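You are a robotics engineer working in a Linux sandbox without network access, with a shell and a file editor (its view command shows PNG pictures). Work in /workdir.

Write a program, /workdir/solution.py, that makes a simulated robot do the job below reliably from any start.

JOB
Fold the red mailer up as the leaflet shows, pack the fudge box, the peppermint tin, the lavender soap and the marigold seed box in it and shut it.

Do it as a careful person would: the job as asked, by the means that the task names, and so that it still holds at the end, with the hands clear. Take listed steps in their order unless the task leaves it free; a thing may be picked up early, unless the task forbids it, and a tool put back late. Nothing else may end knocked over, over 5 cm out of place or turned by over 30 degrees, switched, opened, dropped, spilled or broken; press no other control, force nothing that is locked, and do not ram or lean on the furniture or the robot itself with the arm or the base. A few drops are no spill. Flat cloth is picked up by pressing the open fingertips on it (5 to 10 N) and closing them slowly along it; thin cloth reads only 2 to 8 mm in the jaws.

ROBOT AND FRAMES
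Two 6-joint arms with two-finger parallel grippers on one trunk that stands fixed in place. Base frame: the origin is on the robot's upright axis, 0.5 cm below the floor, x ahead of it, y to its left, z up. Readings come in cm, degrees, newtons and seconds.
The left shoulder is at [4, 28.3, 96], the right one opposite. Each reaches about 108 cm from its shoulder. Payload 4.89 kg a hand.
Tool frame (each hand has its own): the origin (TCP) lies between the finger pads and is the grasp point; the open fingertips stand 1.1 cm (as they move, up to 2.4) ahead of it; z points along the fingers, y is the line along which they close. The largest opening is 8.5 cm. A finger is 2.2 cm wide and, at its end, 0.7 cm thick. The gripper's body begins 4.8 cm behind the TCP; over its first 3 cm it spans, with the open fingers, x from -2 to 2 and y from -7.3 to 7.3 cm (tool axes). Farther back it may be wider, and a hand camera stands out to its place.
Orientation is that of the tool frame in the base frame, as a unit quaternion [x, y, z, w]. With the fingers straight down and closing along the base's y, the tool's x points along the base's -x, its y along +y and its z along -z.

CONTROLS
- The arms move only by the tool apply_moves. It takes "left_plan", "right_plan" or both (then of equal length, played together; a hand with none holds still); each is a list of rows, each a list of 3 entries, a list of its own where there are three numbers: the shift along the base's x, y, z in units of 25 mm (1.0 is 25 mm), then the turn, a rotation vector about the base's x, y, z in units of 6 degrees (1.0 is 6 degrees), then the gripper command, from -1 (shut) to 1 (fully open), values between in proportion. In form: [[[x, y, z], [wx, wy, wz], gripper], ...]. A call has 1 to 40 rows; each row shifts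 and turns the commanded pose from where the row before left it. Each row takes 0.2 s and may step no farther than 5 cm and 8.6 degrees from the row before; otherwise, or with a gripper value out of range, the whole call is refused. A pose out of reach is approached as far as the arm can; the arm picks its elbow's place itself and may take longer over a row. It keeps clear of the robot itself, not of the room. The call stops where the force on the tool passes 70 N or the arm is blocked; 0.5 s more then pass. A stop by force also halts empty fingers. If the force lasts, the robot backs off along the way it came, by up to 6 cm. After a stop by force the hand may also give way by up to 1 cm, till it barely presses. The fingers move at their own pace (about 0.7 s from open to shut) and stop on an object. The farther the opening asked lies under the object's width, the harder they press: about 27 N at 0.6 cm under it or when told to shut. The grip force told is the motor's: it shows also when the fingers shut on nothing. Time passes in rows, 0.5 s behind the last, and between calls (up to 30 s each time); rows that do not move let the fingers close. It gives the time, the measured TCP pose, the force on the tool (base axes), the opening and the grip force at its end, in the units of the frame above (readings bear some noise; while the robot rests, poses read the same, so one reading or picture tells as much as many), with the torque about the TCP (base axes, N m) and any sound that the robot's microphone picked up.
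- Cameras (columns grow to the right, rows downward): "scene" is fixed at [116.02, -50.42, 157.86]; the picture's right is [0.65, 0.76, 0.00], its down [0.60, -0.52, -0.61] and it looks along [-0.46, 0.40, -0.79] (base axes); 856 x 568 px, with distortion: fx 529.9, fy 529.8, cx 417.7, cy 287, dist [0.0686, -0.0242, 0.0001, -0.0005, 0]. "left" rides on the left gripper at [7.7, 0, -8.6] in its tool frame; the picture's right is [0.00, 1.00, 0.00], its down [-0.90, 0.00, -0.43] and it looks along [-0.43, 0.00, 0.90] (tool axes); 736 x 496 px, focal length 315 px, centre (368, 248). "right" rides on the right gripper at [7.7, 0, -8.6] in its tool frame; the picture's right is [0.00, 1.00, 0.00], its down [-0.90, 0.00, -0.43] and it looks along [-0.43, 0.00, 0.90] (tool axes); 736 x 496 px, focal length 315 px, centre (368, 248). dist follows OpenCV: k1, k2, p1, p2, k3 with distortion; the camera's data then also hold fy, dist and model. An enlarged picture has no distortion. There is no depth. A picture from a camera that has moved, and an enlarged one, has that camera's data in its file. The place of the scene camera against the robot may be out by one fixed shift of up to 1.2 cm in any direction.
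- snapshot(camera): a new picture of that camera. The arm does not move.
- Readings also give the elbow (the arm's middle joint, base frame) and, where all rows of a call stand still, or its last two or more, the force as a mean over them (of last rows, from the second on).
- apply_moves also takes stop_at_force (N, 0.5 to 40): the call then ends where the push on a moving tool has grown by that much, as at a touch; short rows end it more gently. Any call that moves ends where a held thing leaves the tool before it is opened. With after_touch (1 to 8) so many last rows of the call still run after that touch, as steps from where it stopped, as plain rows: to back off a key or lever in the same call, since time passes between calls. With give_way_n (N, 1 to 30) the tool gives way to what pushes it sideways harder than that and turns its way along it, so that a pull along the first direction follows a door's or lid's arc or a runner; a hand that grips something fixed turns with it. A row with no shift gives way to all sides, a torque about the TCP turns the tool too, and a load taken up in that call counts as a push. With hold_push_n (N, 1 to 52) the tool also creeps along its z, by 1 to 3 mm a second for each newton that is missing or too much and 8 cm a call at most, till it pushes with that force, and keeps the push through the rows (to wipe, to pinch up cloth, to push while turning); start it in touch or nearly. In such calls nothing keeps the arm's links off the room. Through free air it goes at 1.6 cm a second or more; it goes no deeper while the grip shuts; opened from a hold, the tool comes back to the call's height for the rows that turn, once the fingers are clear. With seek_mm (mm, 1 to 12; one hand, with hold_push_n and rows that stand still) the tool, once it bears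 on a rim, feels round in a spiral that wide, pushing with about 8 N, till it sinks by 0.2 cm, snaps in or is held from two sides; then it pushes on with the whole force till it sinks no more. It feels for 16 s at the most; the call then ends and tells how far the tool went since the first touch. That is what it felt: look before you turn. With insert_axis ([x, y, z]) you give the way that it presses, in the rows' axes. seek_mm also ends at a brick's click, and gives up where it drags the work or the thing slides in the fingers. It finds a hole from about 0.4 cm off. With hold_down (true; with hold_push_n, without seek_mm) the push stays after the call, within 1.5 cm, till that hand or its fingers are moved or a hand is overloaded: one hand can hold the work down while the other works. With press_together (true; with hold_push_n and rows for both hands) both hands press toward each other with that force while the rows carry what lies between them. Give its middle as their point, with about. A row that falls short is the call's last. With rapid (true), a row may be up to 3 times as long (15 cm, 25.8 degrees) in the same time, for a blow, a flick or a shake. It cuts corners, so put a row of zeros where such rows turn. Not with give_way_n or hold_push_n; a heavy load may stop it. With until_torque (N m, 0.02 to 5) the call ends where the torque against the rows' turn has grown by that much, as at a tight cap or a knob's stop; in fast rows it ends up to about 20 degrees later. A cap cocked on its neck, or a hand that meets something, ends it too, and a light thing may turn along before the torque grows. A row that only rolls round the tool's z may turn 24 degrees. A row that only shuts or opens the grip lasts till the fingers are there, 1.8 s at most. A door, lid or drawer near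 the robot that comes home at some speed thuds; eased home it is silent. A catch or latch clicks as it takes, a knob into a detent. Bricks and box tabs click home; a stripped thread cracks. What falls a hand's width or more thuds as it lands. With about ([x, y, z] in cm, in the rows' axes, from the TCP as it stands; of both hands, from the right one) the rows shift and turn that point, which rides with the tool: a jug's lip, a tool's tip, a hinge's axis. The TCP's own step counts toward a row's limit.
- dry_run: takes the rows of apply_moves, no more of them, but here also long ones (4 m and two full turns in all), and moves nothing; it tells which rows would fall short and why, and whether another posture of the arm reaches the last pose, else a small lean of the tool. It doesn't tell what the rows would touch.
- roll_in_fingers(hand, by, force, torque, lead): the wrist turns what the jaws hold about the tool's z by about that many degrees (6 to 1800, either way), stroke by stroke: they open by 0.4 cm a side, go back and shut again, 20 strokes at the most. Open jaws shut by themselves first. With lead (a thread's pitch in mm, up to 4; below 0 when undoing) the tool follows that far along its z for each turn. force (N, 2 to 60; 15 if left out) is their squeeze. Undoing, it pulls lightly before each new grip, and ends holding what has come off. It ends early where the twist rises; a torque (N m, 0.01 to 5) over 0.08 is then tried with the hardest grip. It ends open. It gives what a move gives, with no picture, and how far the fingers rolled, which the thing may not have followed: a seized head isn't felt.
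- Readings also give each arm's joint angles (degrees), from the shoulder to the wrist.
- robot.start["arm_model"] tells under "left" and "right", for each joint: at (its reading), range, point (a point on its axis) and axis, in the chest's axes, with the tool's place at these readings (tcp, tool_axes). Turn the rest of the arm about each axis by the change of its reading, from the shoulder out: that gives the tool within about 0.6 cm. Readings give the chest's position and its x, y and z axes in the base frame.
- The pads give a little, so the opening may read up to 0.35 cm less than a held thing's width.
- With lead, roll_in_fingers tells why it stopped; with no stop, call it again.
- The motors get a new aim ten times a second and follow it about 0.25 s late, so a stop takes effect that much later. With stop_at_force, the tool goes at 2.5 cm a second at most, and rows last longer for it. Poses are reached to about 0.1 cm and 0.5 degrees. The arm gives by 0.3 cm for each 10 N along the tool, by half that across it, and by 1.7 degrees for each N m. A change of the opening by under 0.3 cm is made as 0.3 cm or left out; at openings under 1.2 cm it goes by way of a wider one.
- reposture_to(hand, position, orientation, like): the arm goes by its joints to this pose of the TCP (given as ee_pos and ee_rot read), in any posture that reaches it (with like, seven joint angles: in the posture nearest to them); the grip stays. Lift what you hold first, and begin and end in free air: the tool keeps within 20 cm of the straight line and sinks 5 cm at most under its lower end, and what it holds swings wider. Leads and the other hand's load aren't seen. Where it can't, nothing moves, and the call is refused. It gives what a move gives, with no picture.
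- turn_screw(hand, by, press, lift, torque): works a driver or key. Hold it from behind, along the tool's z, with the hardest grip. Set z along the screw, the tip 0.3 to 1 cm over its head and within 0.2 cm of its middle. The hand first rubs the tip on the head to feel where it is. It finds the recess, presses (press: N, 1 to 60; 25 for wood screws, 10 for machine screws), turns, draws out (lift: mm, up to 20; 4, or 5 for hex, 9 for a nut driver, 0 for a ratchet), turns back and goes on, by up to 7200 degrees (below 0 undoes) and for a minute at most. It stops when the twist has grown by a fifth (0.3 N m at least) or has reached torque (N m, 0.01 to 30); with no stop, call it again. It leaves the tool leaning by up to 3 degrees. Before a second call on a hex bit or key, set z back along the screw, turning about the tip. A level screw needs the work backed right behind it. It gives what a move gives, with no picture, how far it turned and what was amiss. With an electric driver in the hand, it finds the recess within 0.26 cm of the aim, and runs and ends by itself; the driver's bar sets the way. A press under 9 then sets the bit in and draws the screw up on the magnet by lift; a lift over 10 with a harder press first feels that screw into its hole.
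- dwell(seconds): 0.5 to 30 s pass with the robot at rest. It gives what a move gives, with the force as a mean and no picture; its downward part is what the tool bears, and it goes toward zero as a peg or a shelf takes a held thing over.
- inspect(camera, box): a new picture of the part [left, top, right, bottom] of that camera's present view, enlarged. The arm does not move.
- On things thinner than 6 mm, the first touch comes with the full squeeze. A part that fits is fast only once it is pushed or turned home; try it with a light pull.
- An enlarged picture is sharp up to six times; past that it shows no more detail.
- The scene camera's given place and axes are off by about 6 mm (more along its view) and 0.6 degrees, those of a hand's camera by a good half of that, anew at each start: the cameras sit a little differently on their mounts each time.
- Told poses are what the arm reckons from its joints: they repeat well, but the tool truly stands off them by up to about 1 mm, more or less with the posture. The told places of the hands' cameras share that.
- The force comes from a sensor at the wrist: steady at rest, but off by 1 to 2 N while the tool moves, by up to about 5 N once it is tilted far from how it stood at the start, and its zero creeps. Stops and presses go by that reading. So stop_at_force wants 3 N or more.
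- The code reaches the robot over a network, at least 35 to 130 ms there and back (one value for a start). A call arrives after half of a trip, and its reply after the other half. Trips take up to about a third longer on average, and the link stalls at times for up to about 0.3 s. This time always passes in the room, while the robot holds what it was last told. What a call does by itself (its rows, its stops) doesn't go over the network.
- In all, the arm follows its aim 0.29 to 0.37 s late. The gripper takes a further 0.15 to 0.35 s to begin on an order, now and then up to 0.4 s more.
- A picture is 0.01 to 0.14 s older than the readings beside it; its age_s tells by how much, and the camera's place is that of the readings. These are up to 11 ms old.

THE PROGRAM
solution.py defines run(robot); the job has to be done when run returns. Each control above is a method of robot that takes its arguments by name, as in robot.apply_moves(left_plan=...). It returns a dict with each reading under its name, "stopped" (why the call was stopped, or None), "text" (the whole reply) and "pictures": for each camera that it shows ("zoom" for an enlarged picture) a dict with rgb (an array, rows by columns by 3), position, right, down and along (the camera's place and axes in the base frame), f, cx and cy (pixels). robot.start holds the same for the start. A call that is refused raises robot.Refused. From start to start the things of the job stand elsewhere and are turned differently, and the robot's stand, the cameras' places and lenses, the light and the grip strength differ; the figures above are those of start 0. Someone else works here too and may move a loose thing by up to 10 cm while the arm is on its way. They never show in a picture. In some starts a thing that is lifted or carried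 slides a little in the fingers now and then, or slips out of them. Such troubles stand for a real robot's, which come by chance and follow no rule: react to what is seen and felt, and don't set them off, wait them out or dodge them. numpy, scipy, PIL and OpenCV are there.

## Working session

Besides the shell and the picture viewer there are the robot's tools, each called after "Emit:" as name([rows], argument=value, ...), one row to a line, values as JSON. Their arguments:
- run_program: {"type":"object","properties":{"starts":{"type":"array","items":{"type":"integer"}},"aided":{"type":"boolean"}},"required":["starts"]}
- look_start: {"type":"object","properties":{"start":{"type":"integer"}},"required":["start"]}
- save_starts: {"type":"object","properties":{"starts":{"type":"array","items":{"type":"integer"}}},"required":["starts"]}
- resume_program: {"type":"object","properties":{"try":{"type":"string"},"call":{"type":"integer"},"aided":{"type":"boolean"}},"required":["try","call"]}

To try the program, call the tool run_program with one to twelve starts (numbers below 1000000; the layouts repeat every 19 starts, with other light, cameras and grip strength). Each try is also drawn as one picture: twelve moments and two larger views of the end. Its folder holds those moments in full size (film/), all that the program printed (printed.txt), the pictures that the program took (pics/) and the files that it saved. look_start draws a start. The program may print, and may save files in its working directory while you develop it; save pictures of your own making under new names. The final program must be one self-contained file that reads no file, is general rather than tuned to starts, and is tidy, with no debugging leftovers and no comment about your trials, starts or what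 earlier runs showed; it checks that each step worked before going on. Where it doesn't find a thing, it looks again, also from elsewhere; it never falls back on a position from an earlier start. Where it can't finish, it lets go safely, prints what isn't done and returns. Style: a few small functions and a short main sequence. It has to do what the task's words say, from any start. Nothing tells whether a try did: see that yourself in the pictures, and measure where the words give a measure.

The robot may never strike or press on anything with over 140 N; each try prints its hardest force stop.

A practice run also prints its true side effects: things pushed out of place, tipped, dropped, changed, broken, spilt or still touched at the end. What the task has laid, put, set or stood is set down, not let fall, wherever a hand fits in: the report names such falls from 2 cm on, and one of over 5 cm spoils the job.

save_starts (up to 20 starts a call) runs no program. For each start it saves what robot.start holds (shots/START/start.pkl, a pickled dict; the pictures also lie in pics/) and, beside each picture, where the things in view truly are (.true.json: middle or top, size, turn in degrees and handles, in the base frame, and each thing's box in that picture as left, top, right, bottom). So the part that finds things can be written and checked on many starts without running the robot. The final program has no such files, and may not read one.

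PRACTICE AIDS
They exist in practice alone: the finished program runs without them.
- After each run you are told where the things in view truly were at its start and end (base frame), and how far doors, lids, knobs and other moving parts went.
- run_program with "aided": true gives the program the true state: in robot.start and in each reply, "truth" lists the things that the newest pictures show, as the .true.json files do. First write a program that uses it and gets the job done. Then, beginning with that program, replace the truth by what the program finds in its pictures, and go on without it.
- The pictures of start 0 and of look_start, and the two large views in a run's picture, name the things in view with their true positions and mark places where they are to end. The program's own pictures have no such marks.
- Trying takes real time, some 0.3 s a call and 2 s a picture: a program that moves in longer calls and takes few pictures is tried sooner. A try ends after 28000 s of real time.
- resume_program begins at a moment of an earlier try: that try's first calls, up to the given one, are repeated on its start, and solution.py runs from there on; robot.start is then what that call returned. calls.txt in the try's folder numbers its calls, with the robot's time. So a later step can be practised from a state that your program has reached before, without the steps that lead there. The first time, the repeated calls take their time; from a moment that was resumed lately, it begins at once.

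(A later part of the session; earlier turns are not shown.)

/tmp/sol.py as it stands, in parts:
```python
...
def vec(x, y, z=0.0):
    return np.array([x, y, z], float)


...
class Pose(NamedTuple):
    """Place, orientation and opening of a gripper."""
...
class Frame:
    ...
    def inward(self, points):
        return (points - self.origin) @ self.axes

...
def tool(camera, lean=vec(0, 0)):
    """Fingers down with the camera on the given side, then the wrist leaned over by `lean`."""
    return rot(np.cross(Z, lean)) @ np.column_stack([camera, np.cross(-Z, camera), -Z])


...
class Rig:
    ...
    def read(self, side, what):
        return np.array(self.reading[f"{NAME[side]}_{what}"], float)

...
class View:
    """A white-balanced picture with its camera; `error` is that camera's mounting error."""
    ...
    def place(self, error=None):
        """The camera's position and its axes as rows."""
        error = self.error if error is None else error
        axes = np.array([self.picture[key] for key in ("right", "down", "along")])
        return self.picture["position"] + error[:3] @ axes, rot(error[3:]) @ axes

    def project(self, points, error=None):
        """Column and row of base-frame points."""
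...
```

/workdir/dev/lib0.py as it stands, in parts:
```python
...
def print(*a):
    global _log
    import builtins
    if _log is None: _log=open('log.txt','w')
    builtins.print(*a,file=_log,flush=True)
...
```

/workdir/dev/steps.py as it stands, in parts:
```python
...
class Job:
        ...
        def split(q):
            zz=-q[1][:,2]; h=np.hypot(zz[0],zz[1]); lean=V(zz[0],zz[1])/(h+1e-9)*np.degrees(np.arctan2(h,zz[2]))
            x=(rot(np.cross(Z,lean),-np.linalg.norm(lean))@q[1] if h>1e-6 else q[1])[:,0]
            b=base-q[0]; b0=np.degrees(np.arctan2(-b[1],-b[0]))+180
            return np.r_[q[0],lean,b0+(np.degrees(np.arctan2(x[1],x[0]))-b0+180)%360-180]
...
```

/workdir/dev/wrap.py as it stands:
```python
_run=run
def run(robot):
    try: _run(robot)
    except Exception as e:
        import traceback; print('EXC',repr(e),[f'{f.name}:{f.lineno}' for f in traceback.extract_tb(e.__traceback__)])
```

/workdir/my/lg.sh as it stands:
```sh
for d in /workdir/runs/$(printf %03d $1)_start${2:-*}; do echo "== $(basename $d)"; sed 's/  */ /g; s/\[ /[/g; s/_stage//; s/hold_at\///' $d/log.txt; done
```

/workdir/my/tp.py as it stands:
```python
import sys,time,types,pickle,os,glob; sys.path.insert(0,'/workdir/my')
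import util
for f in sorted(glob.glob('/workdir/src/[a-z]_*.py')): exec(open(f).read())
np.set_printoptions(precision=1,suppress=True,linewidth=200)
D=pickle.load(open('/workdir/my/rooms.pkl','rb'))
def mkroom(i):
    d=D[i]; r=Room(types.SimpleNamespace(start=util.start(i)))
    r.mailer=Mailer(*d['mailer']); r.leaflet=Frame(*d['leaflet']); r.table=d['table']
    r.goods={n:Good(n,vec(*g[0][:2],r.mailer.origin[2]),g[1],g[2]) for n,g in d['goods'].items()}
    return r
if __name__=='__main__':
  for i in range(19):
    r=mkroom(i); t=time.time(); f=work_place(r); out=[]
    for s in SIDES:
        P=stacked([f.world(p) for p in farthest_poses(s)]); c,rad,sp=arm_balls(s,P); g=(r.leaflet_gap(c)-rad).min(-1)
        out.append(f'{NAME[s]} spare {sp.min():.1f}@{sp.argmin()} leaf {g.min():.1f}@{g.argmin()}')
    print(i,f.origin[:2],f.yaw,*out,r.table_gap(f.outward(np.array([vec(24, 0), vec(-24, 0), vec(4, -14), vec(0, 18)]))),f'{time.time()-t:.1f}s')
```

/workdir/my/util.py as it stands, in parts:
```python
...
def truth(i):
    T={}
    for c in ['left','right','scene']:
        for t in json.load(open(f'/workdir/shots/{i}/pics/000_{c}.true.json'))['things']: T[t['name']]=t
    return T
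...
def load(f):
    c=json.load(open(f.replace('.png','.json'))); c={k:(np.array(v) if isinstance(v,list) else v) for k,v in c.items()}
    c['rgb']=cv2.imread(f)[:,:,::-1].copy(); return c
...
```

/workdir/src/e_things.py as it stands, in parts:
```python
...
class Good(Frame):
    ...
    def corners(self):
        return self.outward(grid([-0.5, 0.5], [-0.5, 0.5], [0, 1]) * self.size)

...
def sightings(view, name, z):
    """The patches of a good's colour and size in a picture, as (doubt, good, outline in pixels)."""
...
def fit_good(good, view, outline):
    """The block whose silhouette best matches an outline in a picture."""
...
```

```bash
cd /workdir && cat my/wrap.py; cat my/off.py my/util.py; ls runs | tail -30; sh my/lg.sh 39 55 | tail -60
```

```text
# ======== dev wrapper
import pickle as _pk, traceback as _tb, builtins as _bi, time as _tm, base64 as _b64, zlib as _zl
np.set_printoptions(precision=1, suppress=True, linewidth=200)
_LOG = None
def _log(*a):
    global _LOG
    if _LOG is None: _LOG = open('log.txt', 'w')
    _bi.print(*a, file=_LOG, flush=True)
class _Px:
    def __init__(s, r): s.r = r; s.Refused = r.Refused; s.start = r.start; s.n = 0; s.T = {}; s.old = {}; s.t = 0; s.np = 0; s.see(r.start)
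    def see(s, r):
        for t in r.get('truth', []):
            n = t['name'].replace('red mailer ', ''); s.T[n] = t
            if n in GOODS or 'leaflet' in n:
                c = np.array(t['centre']); o = s.old.setdefault(n, c)
                if norm(c - o) > .4:
                    s.old[n] = c
                    if not any(w in _where() for w in ('set_down', 'pack', 'squeeze')) and not (_R.rig.load and _R.rig.load.good.name == n): _log('  MOVED', s.n, _where(), n, c - o)
        s.t = r.get('time_s', s.t)
    def __getattr__(s, k):
        def f(**kw):
            r = getattr(s.r, k)(**kw); s.n += 1; s.see(r); s.np += k == 'snapshot'
            if r.get('stopped') and 'stop_at_force' not in kw: _log('  STOP', s.n, _where(), r['stopped'][:60])
            for l in r['text'].split('\n'):
                if l.startswith('heard'): _log('  ', s.n, _where(), l[:60])
            if k != 'snapshot':
                with open('trace.txt', 'a') as o:
                    m = _R.mailer or WORLD
                    _bi.print(s.n, _where(), *[f"{h[0]}{m.inward(np.array(r[h+'_ee_pos']))} F{(np.array(r[h+'_ft_force'])@m.axes).round().astype(int)} w{r[h+'_gripper_width']}"+(f" g{r[h+'_grasp_force']:.0f}" if r[h+'_grasp_force']>.5 else '') for h in ('left', 'right')], _err(), _ang('tr'), file=o)
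            return r
        return f
def _where(): return '/'.join(f.name for f in _tb.extract_stack() if f.name[0] not in '_<' and f.name not in ('f', 'g', 'go', 'move', 'run', 'carry_out') and f.filename == _where.__code__.co_filename)
def _err():
    t = _P.T.get('red mailer'); m = _R.mailer
    if not t or not m: return ''
    return f"e{(10*m.inward(np.array(t['centre'])-.15*Z)).round().astype(int)} {wrap(t['yaw']-m.yaw):.0f}" + (f" tilt{t['tilt']}" if t['tilt'] else '')
def _ang(key):
    out = []; old = _P.old.setdefault(key, {})
    for n, t in sorted(_P.T.items()):
        if 'now' in t and abs(t['now'] - old.get(n, 0)) > 1.9: old[n] = t['now']; out.append(''.join(x[0] for x in n.split()) + '=' + str(round(t['now'])))
    return ' '.join(out)
def _hook(name, after):
    if name not in globals(): return
    fn = globals()[name]
    def g(*a, **k):
        r = fn(*a, **k); after(r, *a); return r
    globals()[name] = g
_N = [0]
def _good(r, room, views, name, *a):
    g = room.goods.get(name); t = _P.T.get(name)
    _log('  sight', f'p{_P.np}', name[:5], r, *([g.origin[:2], round(g.yaw)] if g else []), *([f"e{(10*g.inward(np.array(t['centre'])))[:2].round()} {(t['yaw']-g.yaw+90)%180-90:.0f} ds{g.size-t['size']} tilt{t['tilt']}"] if g and t else []))
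_hook('fit_mailer', lambda r, *a: _N.__setitem__(0, r))
_hook('locate', lambda r, *a: _log('  loc', _P.n, f'p{_P.np}', _where().split('/', 1)[-1].replace('/approach',''), f'{r:.1f} n{_N[0]}', _err(), _ang('log')))
_hook('measure', lambda r, room, e, *a: e and _log('  meas', _P.n, f'p{_P.np}', *[f"{k if isinstance(k,str) else k[0]}:{round(room.mailer.angles[k])}" for k in e], '|', _ang('log')))
def _dump(r, room, e):
    if e: _pk.dump(dict(np=_P.np, e=e, aim={s: tuple(p) for s, p in room.rig.aim.items()}, errors=room.errors, mailer=vars(room.mailer), leaflet=vars(room.leaflet),
                        true={n: t['now'] for n, t in _P.T.items() if 'now' in t}), open(f'meas_{_P.n:03d}.pkl', 'wb'))
_hook('measure', _dump)
_hook('sight', _good)
_hook('best_place', lambda r, *a: _log('  place', f'{r[0]:.0f}', r[1].origin[:2], round(r[1].yaw)))
_RESUME = None
_UPTO = 99
def _stage(k, title, fn):
    tried = []
    def g(room, *a):
        tried.append(1)
        if room.mailer and len(tried) == 1:
            _pk.dump(dict(k=k, n=_P.n, clicks=room.rig.clicks, aim={s: tuple(p) for s, p in room.rig.aim.items()}, errors=room.errors, table=room.table.astype(np.float32), ws=room.work_spot, mailer=vars(room.mailer),
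                          leaflet=vars(room.leaflet), goods={n: vars(g) for n, g in room.goods.items()}), open(f'state_{k}.pkl', 'wb'))
        _log(f'#{k} {title} call {_P.n} t={_P.t:.0f}')
        try: fn(room, *a)
        except Trouble as e: _log('  TROUBLE', _P.n, e, [f.name for f in _tb.extract_tb(e.__traceback__)][1:]); raise
        if title.startswith('pack') and _P.start.get('truth'):
            n = title[12:]; rest(room, -1); _log('  inside', lies_inside(room, n, 1), room.mailer.inward(np.array(_P.T[n]['centre'])), _P.T[n]['tilt'])
    return g
_Room = Room
def Room(robot):
    global _R
    _R = room = _Room(robot)
    if _RESUME:
        d = _RESUME; mk = lambda c, v: (o := c.__new__(c), o.__dict__.update(v))[0]
        room.rig.aim = {s: Pose(*p) for s, p in d['aim'].items()}; room.errors = d['errors']; room.table = d["table"]; room.work_spot = d["ws"]
        room.mailer = mk(Mailer, d['mailer']); room.leaflet = mk(Frame, d['leaflet']); room.goods = {n: mk(Good, v) for n, v in d['goods'].items()}
        _P.n = d['n']; room.rig.clicks = d.get('clicks', 0)
    return room
_run = run
def run(robot):
    global _P, stages
    _P = _Px(robot)
    _S = [(t, _stage(k, t, fn), *a) for k, (t, fn, *a) in enumerate(stages())][(_RESUME or {}).get('k', 0):_UPTO]; stages = lambda: _S
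    globals()['print'] = lambda *a: (_log('PRINT', *a), _bi.print(*a))
    try: _run(_P)
    except Exception as e: _log('EXC', repr(e), [f'{f.name}:{f.lineno}' for f in _tb.extract_tb(e.__traceback__)])
    _log('END', _P.n, f't={_P.t:.0f}', _ang('end'))
"""offline run with stubbed vision: reach, leaflet, arm-arm and route clearances"""
__name__='x'
exec(open('/workdir/my/tp.py').read().replace("exec(open(f).read())","exec(compile(open(f).read(),f,'exec'))"))
import traceback
class F:
    Refused=KeyError
    def __init__(s,i):
        s.start=util.start(i); s.P={k:Rig(s).aim[k] for k in SIDES}; s.t=0; s.n=0; s.bad={}
    def reply(s,stop=None):
        r=dict(s.start); s.n+=1; r['stopped']=stop
        st=[f.name for f in traceback.extract_stack()]
        for k,p in s.P.items():
            h=NAME[k]; r[h+'_ee_pos']=p.p; r[h+'_ee_rot']=Rotation.from_matrix(p.R).as_quat()
            r[h+'_gripper_width']=max(p.w,.93 if abs(R_.mailer.inward(p.p)[0])>7 else .3); r[h+'_grasp_force']=15
        r['text']='heard: click, click'
        return r
    def dwell(s,seconds): s.t+=seconds; return s.reply()
    def apply_moves(s,left_plan=None,right_plan=None,**k):
        L={1:[],-1:[]}; s.t+=.6
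        for i in range(len(left_plan or right_plan)):
            s.t+=.2
            for sd,pl in((-1,left_plan),(1,right_plan)):
                if pl:
                    d,rv,g=pl[i]; assert norm(d)<=2 and norm(rv)*6<8.6; p=s.P[sd]; s.P[sd]=Pose(p.p+2.5*np.array(d),rot(6*np.array(rv))@p.R,(g+1)*4.25)
                L[sd].append(s.P[sd])
        st=[f'{f.name}:{f.lineno}' for f in traceback.extract_stack()[2:-1] if f.name not in('go','move')]
        L={k:stacked(v) for k,v in L.items()}; M=dict(arms=arm_gap(L).min()-1)
        for sd,pl in((-1,left_plan),(1,right_plan)):
            if not pl: continue
            c,r,sp=arm_balls(sd,L[sd]); M[f'spare{sd}']=sp.min()-2; M[f'leaf{sd}']=(R_.leaflet_gap(c)-r).min()-1.5
            if 'travel' in st[-1]: M[f'box{sd}']=(cKDTree(R_.mailer.cloud()).query(c)[0]-r).min()-.3
            if R_.goods and not any('pick_up' in x or 'set_down' in x for x in st): M[f'goods{sd}']=(cKDTree(np.vstack([g.cloud() for g in R_.goods.values()])).query(c)[0]-r).min()-.3
        for k_,v in M.items():
            key=([x for x in st if not x.startswith(('travel','approach','pry','bear','release','press','unpinch','pinch'))][-1].split(':')[0],k_)
            if v<s.bad.get(key,-.25): s.bad[key]=v
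        if 'stop_at_force' in k and False:
            sd=1 if right_plan else -1; s.P[sd]=s.P[sd].raised(1.5); return s.reply('force')
        return s.reply()
def locate(room,*a): return 0
def measure(room,e,*a): room.mailer.angles.update(e)
def sight(*a): return True
def fit_mailer(*a,**k): return 999
Room.look=lambda s,*a:[]
_ma=move_aside
def move_aside(room,name,z):
    a=room.goods[name].origin; why=[f.name for f in traceback.extract_stack()][2][:4]; c=best_grasp(room,room.goods[name],True)[0]; _ma(room,name,z); MV.append(f'{why}{c:.0f}:{name[0]}{a[:2].round().astype(int)}>{room.goods[name].origin[:2].astype(int)}')
def calibrate(room,_c=calibrate): MV.append(f'[{room.mailer.origin[:2].astype(int)} {room.mailer.yaw:.0f}]'); _c(room)
def crease_back(room,h,o,_c=crease_back): MV.append(f's={h.side}[{room.mailer.origin[:2].astype(int)} {room.mailer.yaw:.0f}]'); _c(room,h,o)
def plan_push(*a,_c=plan_push): MV.append('P'); return _c(*a)
def lies_inside(*a): return False
def hold_at(room,n,_c=hold_at):
    a=room.mailer.origin,room.mailer.yaw; c=best_place(room,n)[0] if V else 0; h=_c(room,n)
    if V: MV.append(f'<{c:.0f}'+('' if lies_at(room.mailer,Frame(*a)) else f' {room.mailer.origin[:2].astype(int)} {room.mailer.yaw:.0f}')+'>')
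    return h
V=os.environ.get('V')
def go(i):
    global R_,MV
    R_=mkroom(i); f=R_.rig.robot=F(i); MV=[]; t=time.time()
    rest(R_,*SIDES)
    try:
        for _,fn,fo in list(stages())[1:]: fn(R_); rest(R_); measure(R_,{k:v[0] for k,v in fo.items()})
    except Trouble as e: print('   TROUBLE',e)
    print(i,f'calls {f.n} t={f.t:.0f} cpu={time.time()-t:.0f}',*MV,*[f'{a}/{b}={v:.1f}' for (a,b),v in f.bad.items()],flush=True)
for i in map(int,sys.argv[1:]): go(i)
import json,pickle,numpy as np,cv2
def truth(i):
    T={}
    for c in ['left','right','scene']:
        for t in json.load(open(f'/workdir/shots/{i}/pics/000_{c}.true.json'))['things']: T[t['name']]=t
    return T
def start(i): return pickle.load(open(f'/workdir/shots/{i}/start.pkl','rb'))
def load(f):
    c=json.load(open(f.replace('.png','.json'))); c={k:(np.array(v) if isinstance(v,list) else v) for k,v in c.items()}
    c['rgb']=cv2.imread(f)[:,:,::-1].copy(); return c
def proj(c,P):
    d=np.asarray(P,float)-c['position']; z=d@c['along']; x=d@c['right']/z; y=d@c['down']/z
    if 'dist' in c:
        k1,k2,p1,p2,k3=c['dist']; r=x*x+y*y; s=1+k1*r+k2*r*r+k3*r**3
        x,y=x*s+2*p1*x*y+p2*(r+2*x*x),y*s+p1*(r+2*y*y)+2*p2*x*y
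        x=np.where(r>1.5,1e3,x)
    x=np.where(z<1,1e3,x)
    return np.stack([c['cx']+c['f']*x,c['cy']+c.get('fy',c['f'])*y],-1)
def warp(c,P):
    uv=proj(c,P).astype(np.float32); return cv2.remap(c['rgb'],uv[...,0]-.5,uv[...,1]-.5,cv2.INTER_LINEAR)
033_start3
033_start55
034_start3
035_start22
035_start3
036_start1
036_start10
036_start14
036_start2
036_start3
036_start5
036_start55
036_start9
037_start10
037_start2
037_start9
038_start1
038_start10
038_start55
038_start9
039_start1
039_start2
039_start3
039_start4
039_start5
039_start55
039_start6
039_start9
040_start55
040_start9
 loc 354 p108 seat_tabs 0.3 n184 e[1 -2 0] -1 low=40 rbe=90 rfe=90 riw=100 row=90 rwt=79
 355 roll/seat_tabs heard: click, click
#8 locking the left side call 362 t=627
 place 0 [58. -4.2] -60
 loc 367 p111 pinch 0.3 n205 e[-1 -2 0] 1 riw=86 rwt=94
 loc 376 p114 roll_side 0.5 n142 e[0 -2 0] -0 
 loc 386 p117 seat_tabs 0.1 n206 e[-1 -2 0] -0 lbe=90 lfe=90 liw=101 low=90 lwt=78
 387 roll/seat_tabs heard: click, click
#9 the right lid wing call 394 t=684
 place 0 [58.3 -4.1] -61
 loc 399 p120 pinch 0.2 n365 e[1 -1 0] 0 liw=85 lwt=95
 loc 408 p123 fold_wing 0.1 n215 e[1 -1 0] 1 
 loc 422 p126 measure 0.1 n434 e[0 -1 0] -0 rlw=87
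 meas 422 p126 wing:87 | 
#10 the left lid wing call 422 t=733
 place 2 [58.4 -4.1] -55
 loc 427 p129 pinch 0.1 n316 e[-1 -1 0] -0 
 loc 436 p132 fold_wing 0.3 n171 e[0 -1 0] -1 
 loc 450 p135 measure 0.2 n424 e[0 0 0] 0 llw=87
 meas 450 p135 wing:87 | 
#11 the tuck flap call 450 t=782
 place 14 [58.5 -4.1] -55
 loc 455 p138 press 0.2 n392 e[-1 -2 0] -0 
 loc 462 p141 fold_tuck 0.1 n310 e[1 -2 0] -0 
 loc 477 p144 measure 0.3 n429 e[-1 -1 0] 0 tf=46
 meas 477 p144 tuck:45 | 
#12 packing the fudge box call 477 t=829
 sight p145 fudge True [34.1 -12.1] 341 e[0. -1.] 0 ds[-0.5 -0.1 0.1] tilt0
 sight p146 fudge True [42.2 -9.6] 161 e[-1. 0.] -0 ds[-0.2 -0.1 0.1] tilt0
 sight p147 fudge True [42.3 -9.6] 341 e[0. -0.] 0 ds[-0.5 -0.2 0.1] tilt0
 loc 513 p150 pack 0.0 n250 e[-1 -1 0] 0 
 inside True [-3.1 0.7 1.3] 0
#13 packing the peppermint tin call 525 t=914
 sight p152 peppe True [32.1 23. ] 248 e[-1. -0.] 0 ds[-0.7 -0.2 0.2] tilt0
 loc 539 p155 pack 0.1 n251 e[-1 -1 0] 0 
 inside True [-3. 0.6 3. ] 0
#14 packing the lavender soap call 551 t=966
 sight p157 laven True [94.6 14.6] 132 e[-0. 4.] -0 ds[-0.1 -0.3 -0.2] tilt0
 sight p158 laven True [86.1 10.6] 159 e[2. 0.] 0 ds[-0.4 -0. -0.2] tilt0
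 loc 580 p161 pack 0.2 n309 e[0 -2 0] 0 
 inside True [3.3 0.4 1.4] 0
#15 packing the marigold seed box call 594 t=1056
 sight p163 marig True [105.3 -10.4] 95 e[-1. 1.] 0 ds[-0.1 -0.3 0. ] tilt0
 601 pack/move_aside/pick_up/squeeze heard: crack
 sight p164 marig True [89.9 -11.1] 19 e[0. -1.] 1 ds[-1. -0.1 0.2] tilt1
 loc 623 p167 pack 0.1 n278 e[0 -1 0] 0 
 inside True [3.3 0.6 3.3] 1
#16 shutting the lid call 635 t=1136
 place 15 [56.9 -4.1] -55
 place 15 [56.9 -4.1] -55
 loc 640 p171 lid/pinch 0.2 n369 e[1 -2 0] -0 
 MOVED 643 shut/lid/see fudge box [-1.8 0. -0.3]
 MOVED 643 shut/lid/see peppermint tin [-2. 0.1 0. ]
 MOVED 643 shut/lid/see lavender soap [-2. -0.1 -0.3]
 MOVED 643 shut/lid/see marigold seed box [-1.9 -0.1 0. ]
 loc 651 p174 lid/press 0.2 n393 e[-1 -2 0] 0 lwt=93
 loc 658 p177 lid/close_lid 0.1 n261 e[0 -2 0] 0 
 loc 676 p180 measure 0.1 n445 e[0 -1 0] -0 lwt=94 l=92 rlw=89 tf=88
 meas 676 p180 tuck:90 lid:90 | 
END 676 t=1207 bw=91 fw=89 lbe=90 lfe=90 liw=86 llw=88 low=90 lwt=94 l=92 rbe=90 rfe=90 riw=87 rlw=89 row=90 rwt=92 tf=88
```

```bash
cd /workdir && ls runs/039_start55/pics | tail -32 | head -20; cat my/tp.py; grep -h "sight.*\(fudge\|marig\)" runs/03[6-9]*/log.txt | sed 's/  */ /g' | awk '$2!="p0"' | wc -l; python3 - <<'E'
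import json,glob
f=sorted(glob.glob('/workdir/runs/039_start55/pics/16[34]*'));print(f)
for x in f:
    if x.endswith('json'): print(open(x).read()[:1500])
E
```

```text
659_scene.json
659_scene.png
660_left.json
660_left.png
661_right.json
661_right.png
671_right.json
671_right.png
676_scene.json
676_scene.png
677_left.json
677_left.png
678_right.json
678_right.png
687_scene.json
687_scene.png
688_left.json
688_left.png
689_right.json
689_right.png
import sys,time,types,pickle,os,glob; sys.path.insert(0,'/workdir/my')
import util
for f in sorted(glob.glob('/workdir/src/[a-z]_*.py')): exec(open(f).read())
np.set_printoptions(precision=1,suppress=True,linewidth=200)
D=pickle.load(open('/workdir/my/rooms.pkl','rb'))
def mkroom(i):
    d=D[i]; r=Room(types.SimpleNamespace(start=util.start(i)))
    r.mailer=Mailer(*d['mailer']); r.leaflet=Frame(*d['leaflet']); r.table=d['table']
    r.goods={n:Good(n,vec(*g[0][:2],r.mailer.origin[2]),g[1],g[2]) for n,g in d['goods'].items()}
    return r
if __name__=='__main__':
  for i in range(19):
    r=mkroom(i); t=time.time(); f=work_place(r); out=[]
    for s in SIDES:
        P=stacked([f.world(p) for p in farthest_poses(s)]); c,rad,sp=arm_balls(s,P); g=(r.leaflet_gap(c)-rad).min(-1)
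        out.append(f'{NAME[s]} spare {sp.min():.1f}@{sp.argmin()} leaf {g.min():.1f}@{g.argmin()}')
    print(i,f.origin[:2],f.yaw,*out,r.table_gap(f.outward(np.array([vec(24, 0), vec(-24, 0), vec(4, -14), vec(0, 18)]))),f'{time.time()-t:.1f}s')
82
['/workdir/runs/039_start55/pics/163_right.json', '/workdir/runs/039_start55/pics/163_right.png']
{"position": [27.63, 6.85, 91.65], "right": [-0.6252, 0.7805, -0.0028], "down": [0.5455, 0.4395, 0.7136], "along": [0.5582, 0.4447, -0.7005], "f": 314.9, "cx": 368.0, "cy": 248.0, "age_s": 0.035}
```

```bash
cd /workdir && cat > my/gset.py <<'E'
"""dataset of close views of goods"""
import glob,re,pickle,json,os,sys
sys.path.insert(0,'/workdir/my'); import util
out=[]
for d in sorted(glob.glob('/workdir/runs/0[2-9][0-9]_start*')):
    st=int(d.split('start')[1]); S=sorted(glob.glob(d+'/state_*.pkl'),key=lambda f:int(f.split('_')[-1][:-4]))
    if not S or not os.path.exists(d+'/log.txt') or not os.path.exists(f'/workdir/shots/{st}'): continue
    T=util.truth(st); P=[f for f in sorted(glob.glob(d+'/pics/*.png'),key=lambda f:int(os.path.basename(f).split('_')[0]))]
    first=os.path.basename(P[0]).split('_')[0] if P else ''
    P=[f for f in P if not os.path.basename(f).startswith('000')]
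    k=0; txt=open(d+'/log.txt').read()
    if not txt.startswith('#0'): continue
    for l in txt.split('\n'):
        if l.startswith('#'): k=int(l[1:].split()[0])
        m=re.match(r'\s*sight p(\d+) (\w+) True \[\s*([-\d.]+)\s+([-\d.]+)',l)
        if m and k>0 and int(m[1])<=len(P):
            f=P[int(m[1])-1]; c=json.load(open(f[:-3]+'json')); name=[n for n in T if n.startswith(m[2])]
            sf=f'{d}/state_{k}.pkl'
            if not name or not os.path.exists(sf): continue
            s=pickle.load(open(sf,'rb')); z=s['mailer']['origin'][2]
            if c['position'][2]-z>30: continue
            cam=f.split('_')[-1][:-4]
            out.append(dict(f=f,cam=cam,name=name[0],size=T[name[0]]['size'],z=z,err=s['errors'][cam],k=k,st=st,ztrue=T[name[0]]['centre'][2]-T[name[0]]['size'][2]/2))
pickle.dump(out,open('/workdir/my/gset.pkl','wb')); print(len(out))
E
python3 my/gset.py; cat > /tmp/g1.py <<'E'
__name__='x'
exec(open('/workdir/my/tp.py').read())
np.set_printoptions(precision=2)
G=pickle.load(open('/workdir/my/gset.pkl','rb')); R={}
for i,g in enumerate(G):
    if g['name'][0] not in 'fm': continue
    v=View(g['cam'],util.load(g['f']),g['err'],{1:Pose(vec(0,-80,150),tool(X),8)})
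    S=[s for s in sightings(v,g['name'],g['z']) if s[0]<2]
    if not S: print(i,'none'); continue
    _,good,ol=min(S,key=lambda s:s[0]); b=fit_good(good,v,ol)
    R.setdefault(g['name'],[]).append(b.size-g['size'])
    print(i,g['st'],g['k'],g['name'][0],b.size-g['size'],b.inward(v.place()[0]).round(),round(g['z']-g['ztrue'],2))
for n,r in R.items(): print(n,np.mean(r,0),np.std(r,0))
E
python3 /tmp/g1.py | tail -70
```

```text
101
2 0 9 f [-0.35 -0.14 -0.09] [-14.  -0.  18.] -0.05
7 0 12 m [-0.25  0.07 -0.05] [17.  1. 15.] -0.1
8 0 12 m [-0.29  0.06 -0.03] [-12.  -0.  18.] -0.1
9 3 1 f [-0.03  0.02 -0.1 ] [13. -1. 18.] -0.04
14 3 1 f [-0.07  0.02 -0.09] [13. -1. 18.] -0.04
16 3 1 f [ 0.01  0.   -0.11] [-13.   1.  18.] -0.04
19 14 1 f [-0.21 -0.14 -0.18] [-12.  -1.  18.] -0.07
24 9 1 f [-0.08  0.04 -0.14] [13.  0. 18.] -0.1
26 10 1 f [-0.48 -0.22 -0.1 ] [-13.  -1.  18.] -0.04
29 10 4 m [-0.18 -0.36  0.03] [-1. 14. 14.] -0.04
30 2 1 f [-0.37 -0.07 -0.22] [13.  1. 18.] 0.06
33 2 4 m [-0.46 -0.1  -0.01] [-16.  -0.  14.] 0.06
34 9 1 f [-0.15 -0.04 -0.17] [-13.  -1.  18.] -0.1
37 9 4 m [-0.47 -0.17  0.18] [-13.   1.  18.] -0.1
38 1 3 f [-0.09 -0.03 -0.28] [-12.  -0.  18.] -0.02
41 10 3 f [-0.4  -0.12 -0.09] [12.  1. 17.] -0.04
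43 10 12 f [-0.33 -0.2  -0.09] [-12.   0.  18.] -0.03
46 10 15 m [-0.02 -0.23  0.04] [-1. 15. 15.] -0.03
47 10 15 m [-0.23 -0.02  0.09] [12.  0. 18.] -0.03
49 9 1 f [-0.04  0.06 -0.15] [-13.  -0.  18.] -0.1
51 1 3 f [-0.11 -0.03 -0.29] [-12.  -0.  18.] -0.0
52 1 12 f [-0.15 -0.04 -0.27] [12.  0. 17.] -0.0
55 1 15 m [ 0.02 -0.14  0.03] [  7. -16.  12.] -0.05
56 1 15 m [-0.27 -0.01 -0.02] [-13.   2.  18.] -0.05
58 2 4 f [-0.25 -0.02 -0.2 ] [13.  1. 19.] 0.07
61 3 12 f [-0.18 -0.05 -0.1 ] [-13.  -0.  18.] -0.08
64 3 15 m [-0.57  0.02  0.12] [18.  1. 12.] -0.03
65 3 15 m [-0.39  0.02  0.19] [12. -0. 18.] -0.03
68 4 12 f [-0.1  -0.16 -0.18] [12. -0. 18.] -0.02
72 4 15 m [-0.28 -0.11 -0.05] [-17.  -1.  15.] -0.02
73 4 15 m [-0.38 -0.14  0.13] [15.  5. 15.] -0.02
74 4 15 m [-0.2  -0.07 -0.02] [-13.   0.  18.] -0.02
75 5 2 f [-0.18 -0.1  -0.19] [12.  0. 17.] -0.13
78 55 12 f [-0.46 -0.13  0.07] [13. -0. 18.] -0.09
79 55 12 f [-0.23 -0.15  0.07] [-6.  5. 18.] -0.09
80 55 12 f [-0.5  -0.15  0.08] [13. -0. 18.] -0.09
84 55 15 m [-0.08 -0.27  0.03] [-3. 17. 12.] -0.04
85 55 15 m [-0.97 -0.06  0.16] [-13.   0.  18.] -0.04
86 6 1 f [-0.3  -0.08 -0.1 ] [-12.   0.  18.] 0.02
88 6 12 f [-0.23 -0.1  -0.1 ] [12.  0. 18.] 0.02
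92 6 15 m [-0.23  0.02 -0.02] [13. -0. 18.] -0.03
93 9 1 f [ 0.07  0.04 -0.11] [13.  0. 18.] -0.09
96 55 2 f [-0.53 -0.14  0.07] [-13.   0.  18.] -0.08
97 55 3 m [-0.1  -0.37  0.03] [-4. 17. 12.] -0.03
99 9 2 f [-0.18 -0.01 -0.18] [-13.  -1.  18.] -0.08
100 9 3 m [-0.47 -0.17  0.16] [13. -1. 18.] -0.08
fudge box [-0.22 -0.07 -0.12] [0.16 0.08 0.1 ]
marigold seed box [-0.31 -0.11  0.05] [0.22 0.13 0.08]
```

```bash
cd /workdir && cat > /tmp/g2.py <<'E'
__name__='x'
exec(open('/workdir/my/tp.py').read())
G=pickle.load(open('/workdir/my/gset.pkl','rb')); T=[]
for i in map(int,sys.argv[1:]):
    g=G[i]; p=util.load(g['f'])
    v=View(g['cam'],p,g['err'],{1:Pose(vec(0,-80,150),tool(X),8)})
    _,good,ol=min(sightings(v,g['name'],g['z']),key=lambda s:s[0]); b=fit_good(good,v,ol)
    c=ol.mean(0).astype(int); x0,y0=c-70; k=3
    im=cv2.resize(p['rgb'][y0:y0+140,x0:x0+140,::-1],None,fx=k,fy=k,interpolation=cv2.INTER_CUBIC)
    cv2.polylines(im,[np.int32((ol-[x0,y0]+.5)*k)],True,(0,255,0),1)
    for q in v.project(b.corners()): cv2.circle(im,tuple(np.int32((q-[x0,y0]+.5)*k)),2,(255,0,0),-1)
    T.append(cv2.resize(im,(420,420)))
while len(T)%4: T.append(0*T[0])
cv2.imwrite('/tmp/g.png',np.vstack([np.hstack(T[i:i+4]) for i in range(0,len(T),4)]))
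E
python3 /tmp/g2.py 26 43 68 80 37 73 84 49
```

```text
(no output)
```

View /tmp/g.png

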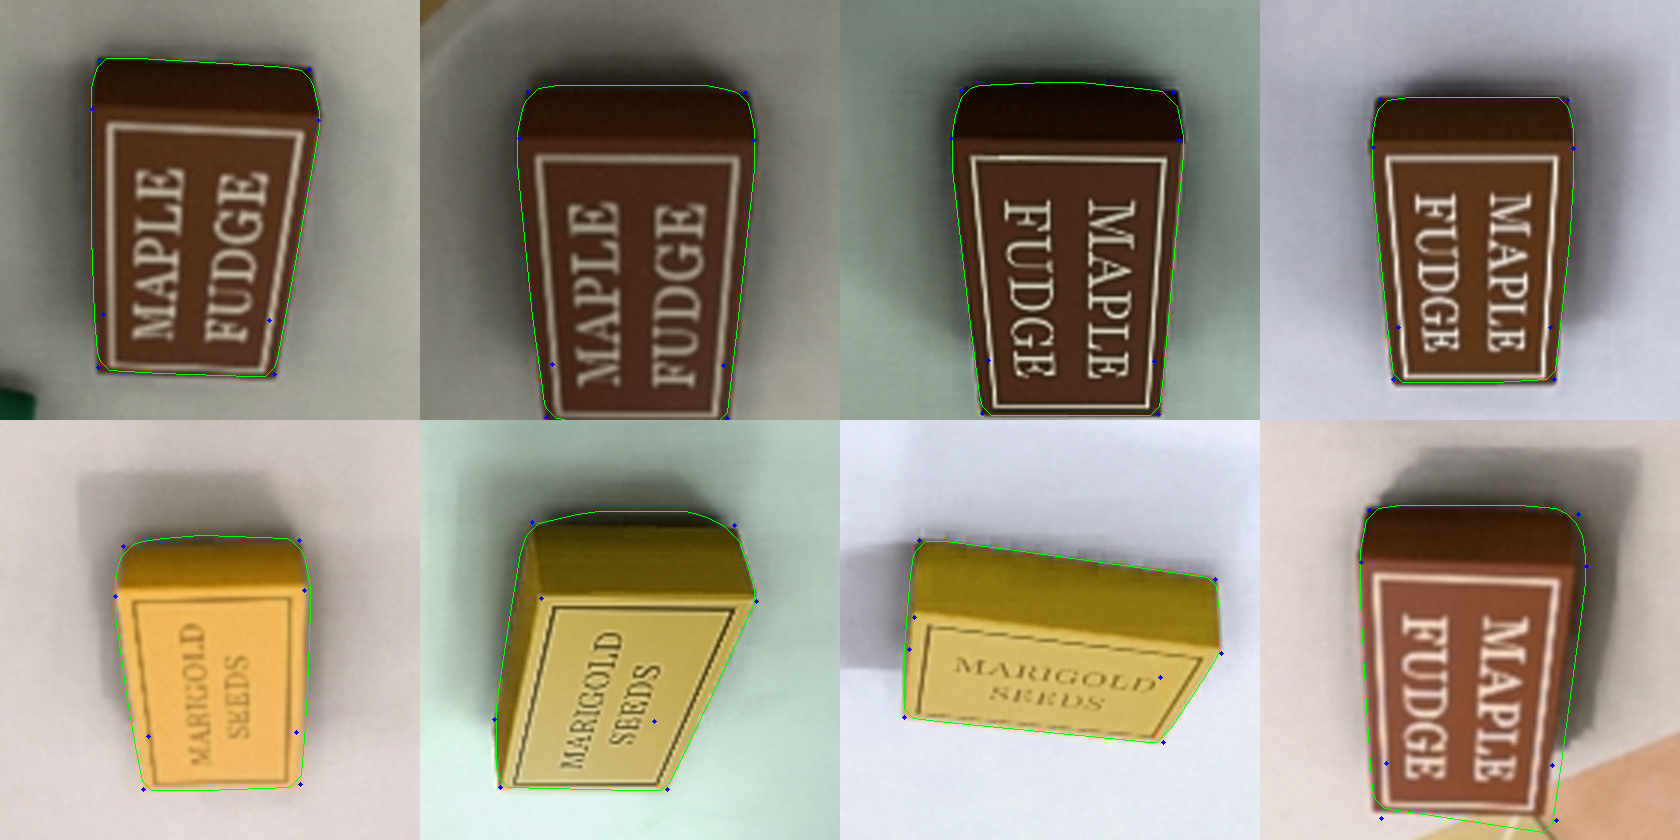

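```bash
cd /workdir && python3 - <<'E'
import sys; sys.path.insert(0,'my'); import util,os
for i in sorted(map(int,os.listdir('shots'))):
    T=util.truth(i); print(i,*[T[n]['size'] if n in T else None for n in ('fudge box','marigold seed box','peppermint tin','lavender soap')])
E
for r in 037 038 039; do for d in runs/${r}_*; do echo $d; grep -h squeeze $d/trace.txt | grep wait | sed 's/  */ /g' | grep -o "^[0-9]* \|w[0-9.]* g[0-9]*" | tr '\n' ' '; echo; done; done
```

```text
0 [7.4, 4.4, 2.0] [6.1, 4.0, 1.9] [5.9, 3.8, 1.8] [6.8, 4.4, 2.1]
1 [6.9, 4.1, 2.2] [5.6, 3.7, 1.9] [5.8, 3.7, 1.8] [6.3, 4.0, 2.2]
2 [6.6, 3.9, 2.1] [5.9, 3.9, 1.9] [6.1, 3.9, 1.7] [6.9, 4.4, 1.9]
3 [6.5, 3.9, 2.0] [6.5, 4.3, 1.7] [6.7, 4.3, 1.9] [6.5, 4.2, 1.9]
4 [7.3, 4.4, 2.1] [6.0, 4.0, 1.9] [6.7, 4.3, 1.7] [6.4, 4.0, 2.0]
5 [7.3, 4.4, 2.1] [5.7, 3.8, 1.9] [6.0, 3.9, 1.9] [6.9, 4.4, 1.9]
6 [6.9, 4.2, 2.0] [6.3, 4.2, 1.9] [6.2, 4.0, 1.7] [7.1, 4.5, 2.1]
7 [7.4, 4.4, 1.9] [6.0, 4.0, 1.9] [5.8, 3.7, 1.7] [7.0, 4.4, 2.0]
8 [7.2, 4.3, 2.1] [6.1, 4.1, 1.7] [6.7, 4.3, 1.8] [6.6, 4.2, 2.1]
9 [7.1, 4.2, 2.1] [5.8, 3.9, 1.7] [6.7, 4.3, 1.9] [7.1, 4.5, 2.0]
10 [7.5, 4.5, 2.0] [6.0, 4.0, 1.8] [6.5, 4.2, 1.8] [7.0, 4.4, 2.1]
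11 [7.5, 4.5, 2.0] [5.9, 3.9, 1.9] [5.8, 3.7, 1.8] [6.7, 4.2, 2.1]
12 [7.5, 4.5, 1.9] [5.9, 3.9, 1.8] [5.8, 3.8, 1.8] [7.0, 4.5, 2.1]
13 [7.5, 4.5, 2.0] [6.1, 4.0, 1.8] [5.9, 3.8, 1.7] [6.6, 4.2, 1.9]
14 [7.1, 4.3, 2.1] [6.3, 4.2, 1.7] [6.2, 4.0, 1.7] [6.6, 4.2, 2.1]
15 [6.7, 4.0, 2.0] [5.7, 3.8, 1.8] [6.4, 4.2, 1.7] [6.1, 3.9, 2.0]
16 [6.8, 4.1, 2.0] [5.8, 3.9, 1.9] [5.8, 3.8, 1.8] [6.3, 4.0, 2.0]
17 [6.7, 4.0, 1.8] [6.0, 4.0, 1.7] [6.5, 4.2, 1.7] [6.2, 3.9, 2.1]
18 [7.4, 4.5, 1.9] [5.8, 3.9, 1.8] [6.2, 4.0, 1.9] [7.1, 4.5, 1.9]
19 [7.4, 4.4, 2.0] [6.1, 4.0, 1.9] [5.9, 3.8, 1.8] [6.8, 4.4, 2.1]
20 [6.9, 4.1, 2.2] [5.6, 3.7, 1.9] [5.8, 3.7, 1.8] [6.3, 4.0, 2.2]
21 [6.6, 3.9, 2.1] [5.9, 3.9, 1.9] [6.1, 3.9, 1.7] [6.9, 4.4, 1.9]
28 [7.1, 4.2, 2.1] [5.8, 3.9, 1.7] [6.7, 4.3, 1.9] [7.1, 4.5, 2.0]
32 [7.5, 4.5, 2.0] [6.1, 4.0, 1.8] [5.9, 3.8, 1.7] [6.6, 4.2, 1.9]
33 [7.1, 4.3, 2.1] [6.3, 4.2, 1.7] [6.2, 4.0, 1.7] [6.6, 4.2, 2.1]
36 [6.7, 4.0, 1.8] [6.0, 4.0, 1.7] [6.5, 4.2, 1.7] [6.2, 3.9, 2.1]
37 [7.4, 4.5, 1.9] [5.8, 3.9, 1.8] [6.2, 4.0, 1.9] [7.1, 4.5, 1.9]
38 [7.4, 4.4, 2.0] [6.1, 4.0, 1.9] [5.9, 3.8, 1.8] [6.8, 4.4, 2.1]
47 [7.1, 4.2, 2.1] [5.8, 3.9, 1.7] [6.7, 4.3, 1.9] [7.1, 4.5, 2.0]
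51 [7.5, 4.5, 2.0] [6.1, 4.0, 1.8] [5.9, 3.8, 1.7] [6.6, 4.2, 1.9]
55 [6.7, 4.0, 1.8] [6.0, 4.0, 1.7] [6.5, 4.2, 1.7] [6.2, 3.9, 2.1]
runs/037_start10

runs/037_start2

runs/037_start9

runs/038_start1
126  w4.06 g4 
runs/038_start10
19  w4.2 g35 31  w4.45 g46 171  w4.4 g8 183  w4.2 g35 458  w4.31 g10 478  w4.2 g35 498  w4.45 g29 518  w5.91 g5 530  w3.92 g4 
runs/038_start55
113  w4.22 g42 
runs/038_start9
19  w4.15 g2 21  w3.84 g3 23  w3.72 g9 35  w4.31 g34 
runs/039_start1
172  w4.02 g10 481  w4.02 g10 509  w3.71 g21 535  w4.02 g21 563  w5.93 g22 578  w3.63 g13 
runs/039_start2
25  w4.44 g47 261  w3.81 g24 
runs/039_start3
25  w4.16 g39 92  w4.32 g31 465  w3.84 g18 493  w4.32 g29 521  w4.16 g31 547  w4.28 g15 562  w4.28 g16 
runs/039_start4
25  w4.32 g40 283  w4.32 g26 499  w4.04 g7 525  w4.32 g28 553  w4.04 g26 568  w4.04 g26 604  w3.76 g7 
runs/039_start5
77  w4.32 g16 92  w3.89 g30 
runs/039_start55
143  w4.22 g35 485  488  491  494  507  w3.59 g4 533  w4.22 g39 559  w6.14 g25 574  w3.92 g25 602  w5.74 g5 617  w3.74 g4 
runs/039_start6
25  w4.12 g11 177  w4.03 g19 574  w4.09 g11 602  w4.0 g20 628  w4.53 g20 643  w4.53 g19 671  w4.15 g7 
runs/039_start9
25  w4.09 g5 40  w4.31 g26 
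```

```bash
cd /workdir && cat /tmp/x2.py; sh my/lg.sh 40 | grep -v "^ loc\|place" | cut -c1-260; ls runs/040_start9; cat runs/040_start9/printed.txt | head; sh my/lg.sh 37 | grep -v "^ loc\|place" | cut -c1-260 | grep -A3 "sight.*\(fudge\|marig\)" | tail -50
```

```text
def exp(room, name):
    for _ in range(3):
        _, side, pose = best_grasp(room, room.goods[name], False)
        rest(room, -side)
        room.hand(side, room.goods[name]).travel(pose.backed(5).raised(5).opened(OPEN))
        sight(room, room.look(NAME[side]), name)
        good = room.goods[name]
        _, best_side, pose = best_grasp(room, good, False)
        if best_side != side: continue
        hand = room.hand(side, good)
        hand.travel(pose.raised(4).opened(OPEN))
        hand.go(pose.opened(min(OPEN, pose.w + 2.6)), step=1)
        out = []
        W = _P.T[name]['size'][1 if pose.w < 5.2 else 0]
        for u in np.arange(-.06, .33, .03):
            hand.go(pose.opened(W + .5), pose.opened(W - u))
            o = f"{u:.2f}:{hand.measured.w}/{room.rig.read(side, 'grasp_force'):.1f}"; f = hand.grip
            room.rig.wait(1)
            out.append(o + (f">{hand.measured.w}/{hand.grip:.1f}" if abs(hand.grip - f) > 1.5 else ''))
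        hand.go(pose.opened(min(OPEN, pose.w + 2)))
        _log('G', name[:5], _P.T[name]['size'], round(pose.w, 2), *out)
        hand.go(hand.aim.raised(8))
        break
_st = stages
def stages():
    yield next(_st())
    for n in ('peppermint tin','fudge box','marigold seed box'): yield 'e', partial(exp, name=n), {}
== 040_start55
#0 finding the things call 0 t=0
 sight p6 fudge True [34.2 -12.2] 161 e[1. -0.] 0 ds[-0.5 -0.5 -0.3] tilt0
 sight p6 peppe True [37.4 14.7] 219 e[-0. 1.] 1 ds[-0.4 -0.4 -0.1] tilt0
 sight p6 laven True [94.3 14.2] 311 e[-0. 1.] 1 ds[-0.1 -0.2 -0.3] tilt0
 sight p6 marig True [104.9 -10.6] 95 e[1. -3.] 0 ds[-0.2 -0.3 0.1] tilt0
#1 e call 17 t=33
 sight p7 peppe True [37.3 14.9] 219 e[1. 3.] 1 ds[-0.8 -0.1 0.2] tilt0
 MOVED 28 exp/see peppermint tin [-0.3 0.3 0. ]
G peppe [6.5, 4.2, 1.7] 4.06 -0.06:4.33/0.0 -0.03:4.22/0.4 0.00:4.22/0.1 0.03:4.22/0.0 0.06:4.22/0.7 0.09:4.22/6.1 0.12:4.22/7.3 0.15:4.22/21.2 0.18:4.22/13.3 0.21:4.22/23.1 0.24:4.22/21.8 0.27:4.22/17.9 0.30:4.22/18.9 0.33:4.22/17.8
#2 e call 55 t=101
 sight p8 fudge True [34. -12.3] 160 e[-0. -1.] 1 ds[-0.5 -0.1 0.1] tilt0
G fudge [6.7, 4.0, 1.8] 3.86 -0.06:4.03/0.2 -0.03:4.03/0.1 0.00:4.07/0.0 0.03:3.96/0.8 0.06:4.0/0.5 0.09:3.96/1.1 0.12:3.89/2.7 0.15:3.89/2.3 0.18:3.66/4.2 0.21:3.81/1.0 0.24:3.81/0.6 0.27:3.77/2.0 0.30:3.74/2.3 0.33:3.74/2.1
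#3 e call 93 t=168
 sight p9 marig True [105.2 -10.2] 94 e[-3. 0.] 1 ds[-0.1 -0.4 0. ] tilt0
 STOP 100 exp stopped in row 2 (right hand): the held thing left the tool;
 100 exp heard: crack
G marig [6.0, 4.0, 1.7] 5.9 -0.06:6.1/0.1 -0.03:6.07/0.0 0.00:6.03/0.0 0.03:5.96/0.1 0.06:5.92/0.1 0.09:5.92/0.1 0.12:5.92/0.0 0.15:5.88/0.1 0.18:5.88/0.5 0.21:5.77/0.2 0.24:5.81/0.2 0.27:5.81/0.0 0.30:5.77/0.0 0.33:5.7/0.0
END 132 t=241 
== 040_start9
#0 finding the things call 0 t=0
 sight p6 fudge True [79.4 3.4] 56 e[4. -1.] -2 ds[-0.3 -0.4 -0.3] tilt0
 sight p6 peppe True [75.5 -5.7] 177 e[-2. -3.] -3 ds[-0.5 -0.8 -0.2] tilt0
 sight p6 laven True [73.2 -66.3] 304 e[1. -0.] 2 ds[-0.1 -0.3 -0.2] tilt0
 sight p6 marig True [71.3 -81.4] 188 e[-2. 1.] 1 ds[-0.2 -0. 0.1] tilt0
#1 e call 17 t=32
 sight p7 peppe True [75.7 -5.3] 170 e[-1. 1.] 4 ds[-0.3 -0.4 -0.7] tilt0
G peppe [6.7, 4.3, 1.9] 3.89 -0.06:4.4/0.0 -0.03:4.31/0.0 0.00:4.31/0.1 0.03:4.31/0.1 0.06:4.28/1.5 0.09:4.28/3.5 0.12:4.28/4.2 0.15:4.28/20.7 0.18:4.28/19.5 0.21:4.28/19.4 0.24:4.28/16.2 0.27:4.28/16.6 0.30:4.28/20.7 0.33:4.28/16.3
#2 e call 55 t=99
 sight p8 fudge True [79.5 3.9] 54 e[-0. -3.] 0 ds[-0.2 -0. -0.2] tilt0
 STOP 84 exp stopped in row 2 (right hand): the held thing left the tool;
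 STOP 87 exp stopped in row 2 (right hand): the held thing left the tool;
 87 exp heard: crack
G fudge [7.1, 4.2, 2.1] 4.19 -0.06:4.25/0.7 -0.03:4.25/0.0 0.00:4.25/0.0 0.03:4.19/0.9 0.06:4.19/0.9 0.09:4.15/1.4 0.12:4.12/3.2 0.15:4.12/2.2 0.18:4.12/3.8 0.21:4.12/3.7 0.24:4.12/4.6 0.27:3.97/3.0 0.30:3.91/0.0 0.33:3.91/0.1
#3 e call 95 t=170
 sight p9 marig True [71.3 -81.4] 190 e[-2. 1.] -1 ds[-0.5 -0.2 0.2] tilt0
G marig [5.8, 3.9, 1.7] 3.73 -0.06:4.0/0.1 -0.03:3.91/0.0 0.00:3.91/0.0 0.03:3.84/0.2 0.06:3.88/0.1 0.09:3.84/1.9 0.12:3.84/1.6 0.15:3.81/2.4 0.18:3.81/3.5 0.21:3.81/3.3 0.24:3.81/3.9 0.27:3.81/4.0 0.30:3.75/7.0 0.33:3.75/7.2
END 133 t=238 
calls.txt
film
film.png
log.txt
pics
printed.txt
solution.py
state_1.pkl
state_2.pkl
state_3.pkl
trace.txt
 sight p6 fudge True [39.4 -1.3] 9 e[3. 4.] -3 ds[-0.8 -1.2 -0.2] tilt0
 sight p6 peppe True [47.9 -8. ] 79 e[3. -1.] 3 ds[-1. -0.3 0.1] tilt0
 sight p6 laven True [87.7 -5.6] 188 e[-20. -6.] 22 ds[-4. -0.1 0.2] tilt0
 sight p6 marig True [101.3 12.8] 49 e[6. -1.] -1 ds[-0.1 -0.4 0.1] tilt0
#1 e call 13 t=28
 sight p7 fudge True [39.4 -0.7] 6 e[3. -2.] -0 ds[-0.5 -0.2 -0.1] tilt0
 30 exp heard: crack
G fudge [7.5, 4.5, 2.0] 4.28 0.33:4.2/13 0.33:4.2/12 0.45:4.12/15 0.55:4.03/16 0.65:3.89/17 0.8:3.75/18 1:3.56/21 0.33:4.0/0
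#2 e call 43 t=89
--
 sight p10 marig True [101.6 13.1] 48 e[1. -2.] 0 ds[-0.2 -0.4 0. ] tilt0
 123 exp heard: crack
G marig [6.0, 4.0, 1.8] 5.82 0.33:5.8/18 0.33:5.8/16 0.45:5.63/17 0.55:5.63/17 0.65:5.52/18 0.8:5.4/20 1:5.24/23 0.33:5.52/0
END 133 t=274 
--
 sight p6 fudge True [42.9 11.3] 130 e[-2. 1.] -1 ds[-0.3 -0.2 -0.2] tilt0
 sight p6 peppe True [67.9 15. ] 34 e[2. -3.] -3 ds[-0.1 -1. 0. ] tilt0
 sight p6 laven True [91. -31.9] 87 e[1. -8.] 1 ds[-0.1 -0.6 -0. ] tilt0
 sight p6 marig True [102.9 -39.2] 37 e[7. -5.] -2 ds[-0.3 -0. -0. ] tilt0
#1 e call 13 t=27
 sight p7 fudge True [42.7 11. ] 129 e[-1. -2.] -0 ds[-0.4 -0.1 -0.2] tilt0
G fudge [6.6, 3.9, 2.1] 3.83 0.33:3.52/0 0.33:3.52/0 0.45:3.43/0 0.55:3.32/0 0.65:3.25/0 0.8:3.04/0 1:2.84/0 0.33:3.52/0
#2 e call 43 t=86
 sight p8 peppe True [68.4 15.2] 31 e[-2. -2.] 0 ds[-0.8 -0.2 0.1] tilt0
--
 sight p10 marig True [103.4 -39.1] 35 e[3. -3.] -0 ds[-0.5 -0.1 -0. ] tilt0
 123 exp heard: crack
G marig [5.9, 3.9, 1.9] 3.8 0.33:3.84/29 0.33:3.84/32 0.45:3.81/41 0.55:3.76/42 0.65:3.72/45 0.8:3.49/36 1:3.43/48 0.33:3.52/2
END 133 t=277 
--
 sight p6 fudge True [79.4 3.4] 58 e[4. -1.] -4 ds[-0.3 -0.5 -0.3] tilt0
 sight p6 peppe True [75.6 -5.5] 178 e[-2. -1.] -4 ds[-0.4 -0.7 -0.3] tilt0
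 sight p6 laven True [73.2 -66.3] 124 e[-2. -0.] 2 ds[-0.1 -0.4 -0.2] tilt0
 sight p6 marig True [71.3 -81.4] 188 e[-2. 2.] 1 ds[-0.2 -0. 0.1] tilt0
#1 e call 13 t=27
 sight p7 fudge True [79.5 3.9] 54 e[-0. -3.] -0 ds[-0.1 -0. -0.2] tilt0
 30 exp heard: crack
G fudge [7.1, 4.2, 2.1] 4.16 0.33:4.03/7 0.33:4.0/8 0.45:3.91/8 0.55:3.81/9 0.65:3.72/9 0.8:3.63/11 1:3.41/12 0.33:3.84/0
#2 e call 43 t=90
--
 sight p10 marig True [71.3 -81.4] 10 e[3. -1.] -1 ds[-0.5 -0.2 0.2] tilt0
 117 exp heard: crack
G marig [5.8, 3.9, 1.7] 3.73 0.33:3.69/8 0.33:3.63/8 0.45:3.53/10 0.55:3.44/10 0.65:3.35/10>3.41/10 0.8:3.25/11 1:3.04/13 0.33:3.41/0
END 133 t=273 
```

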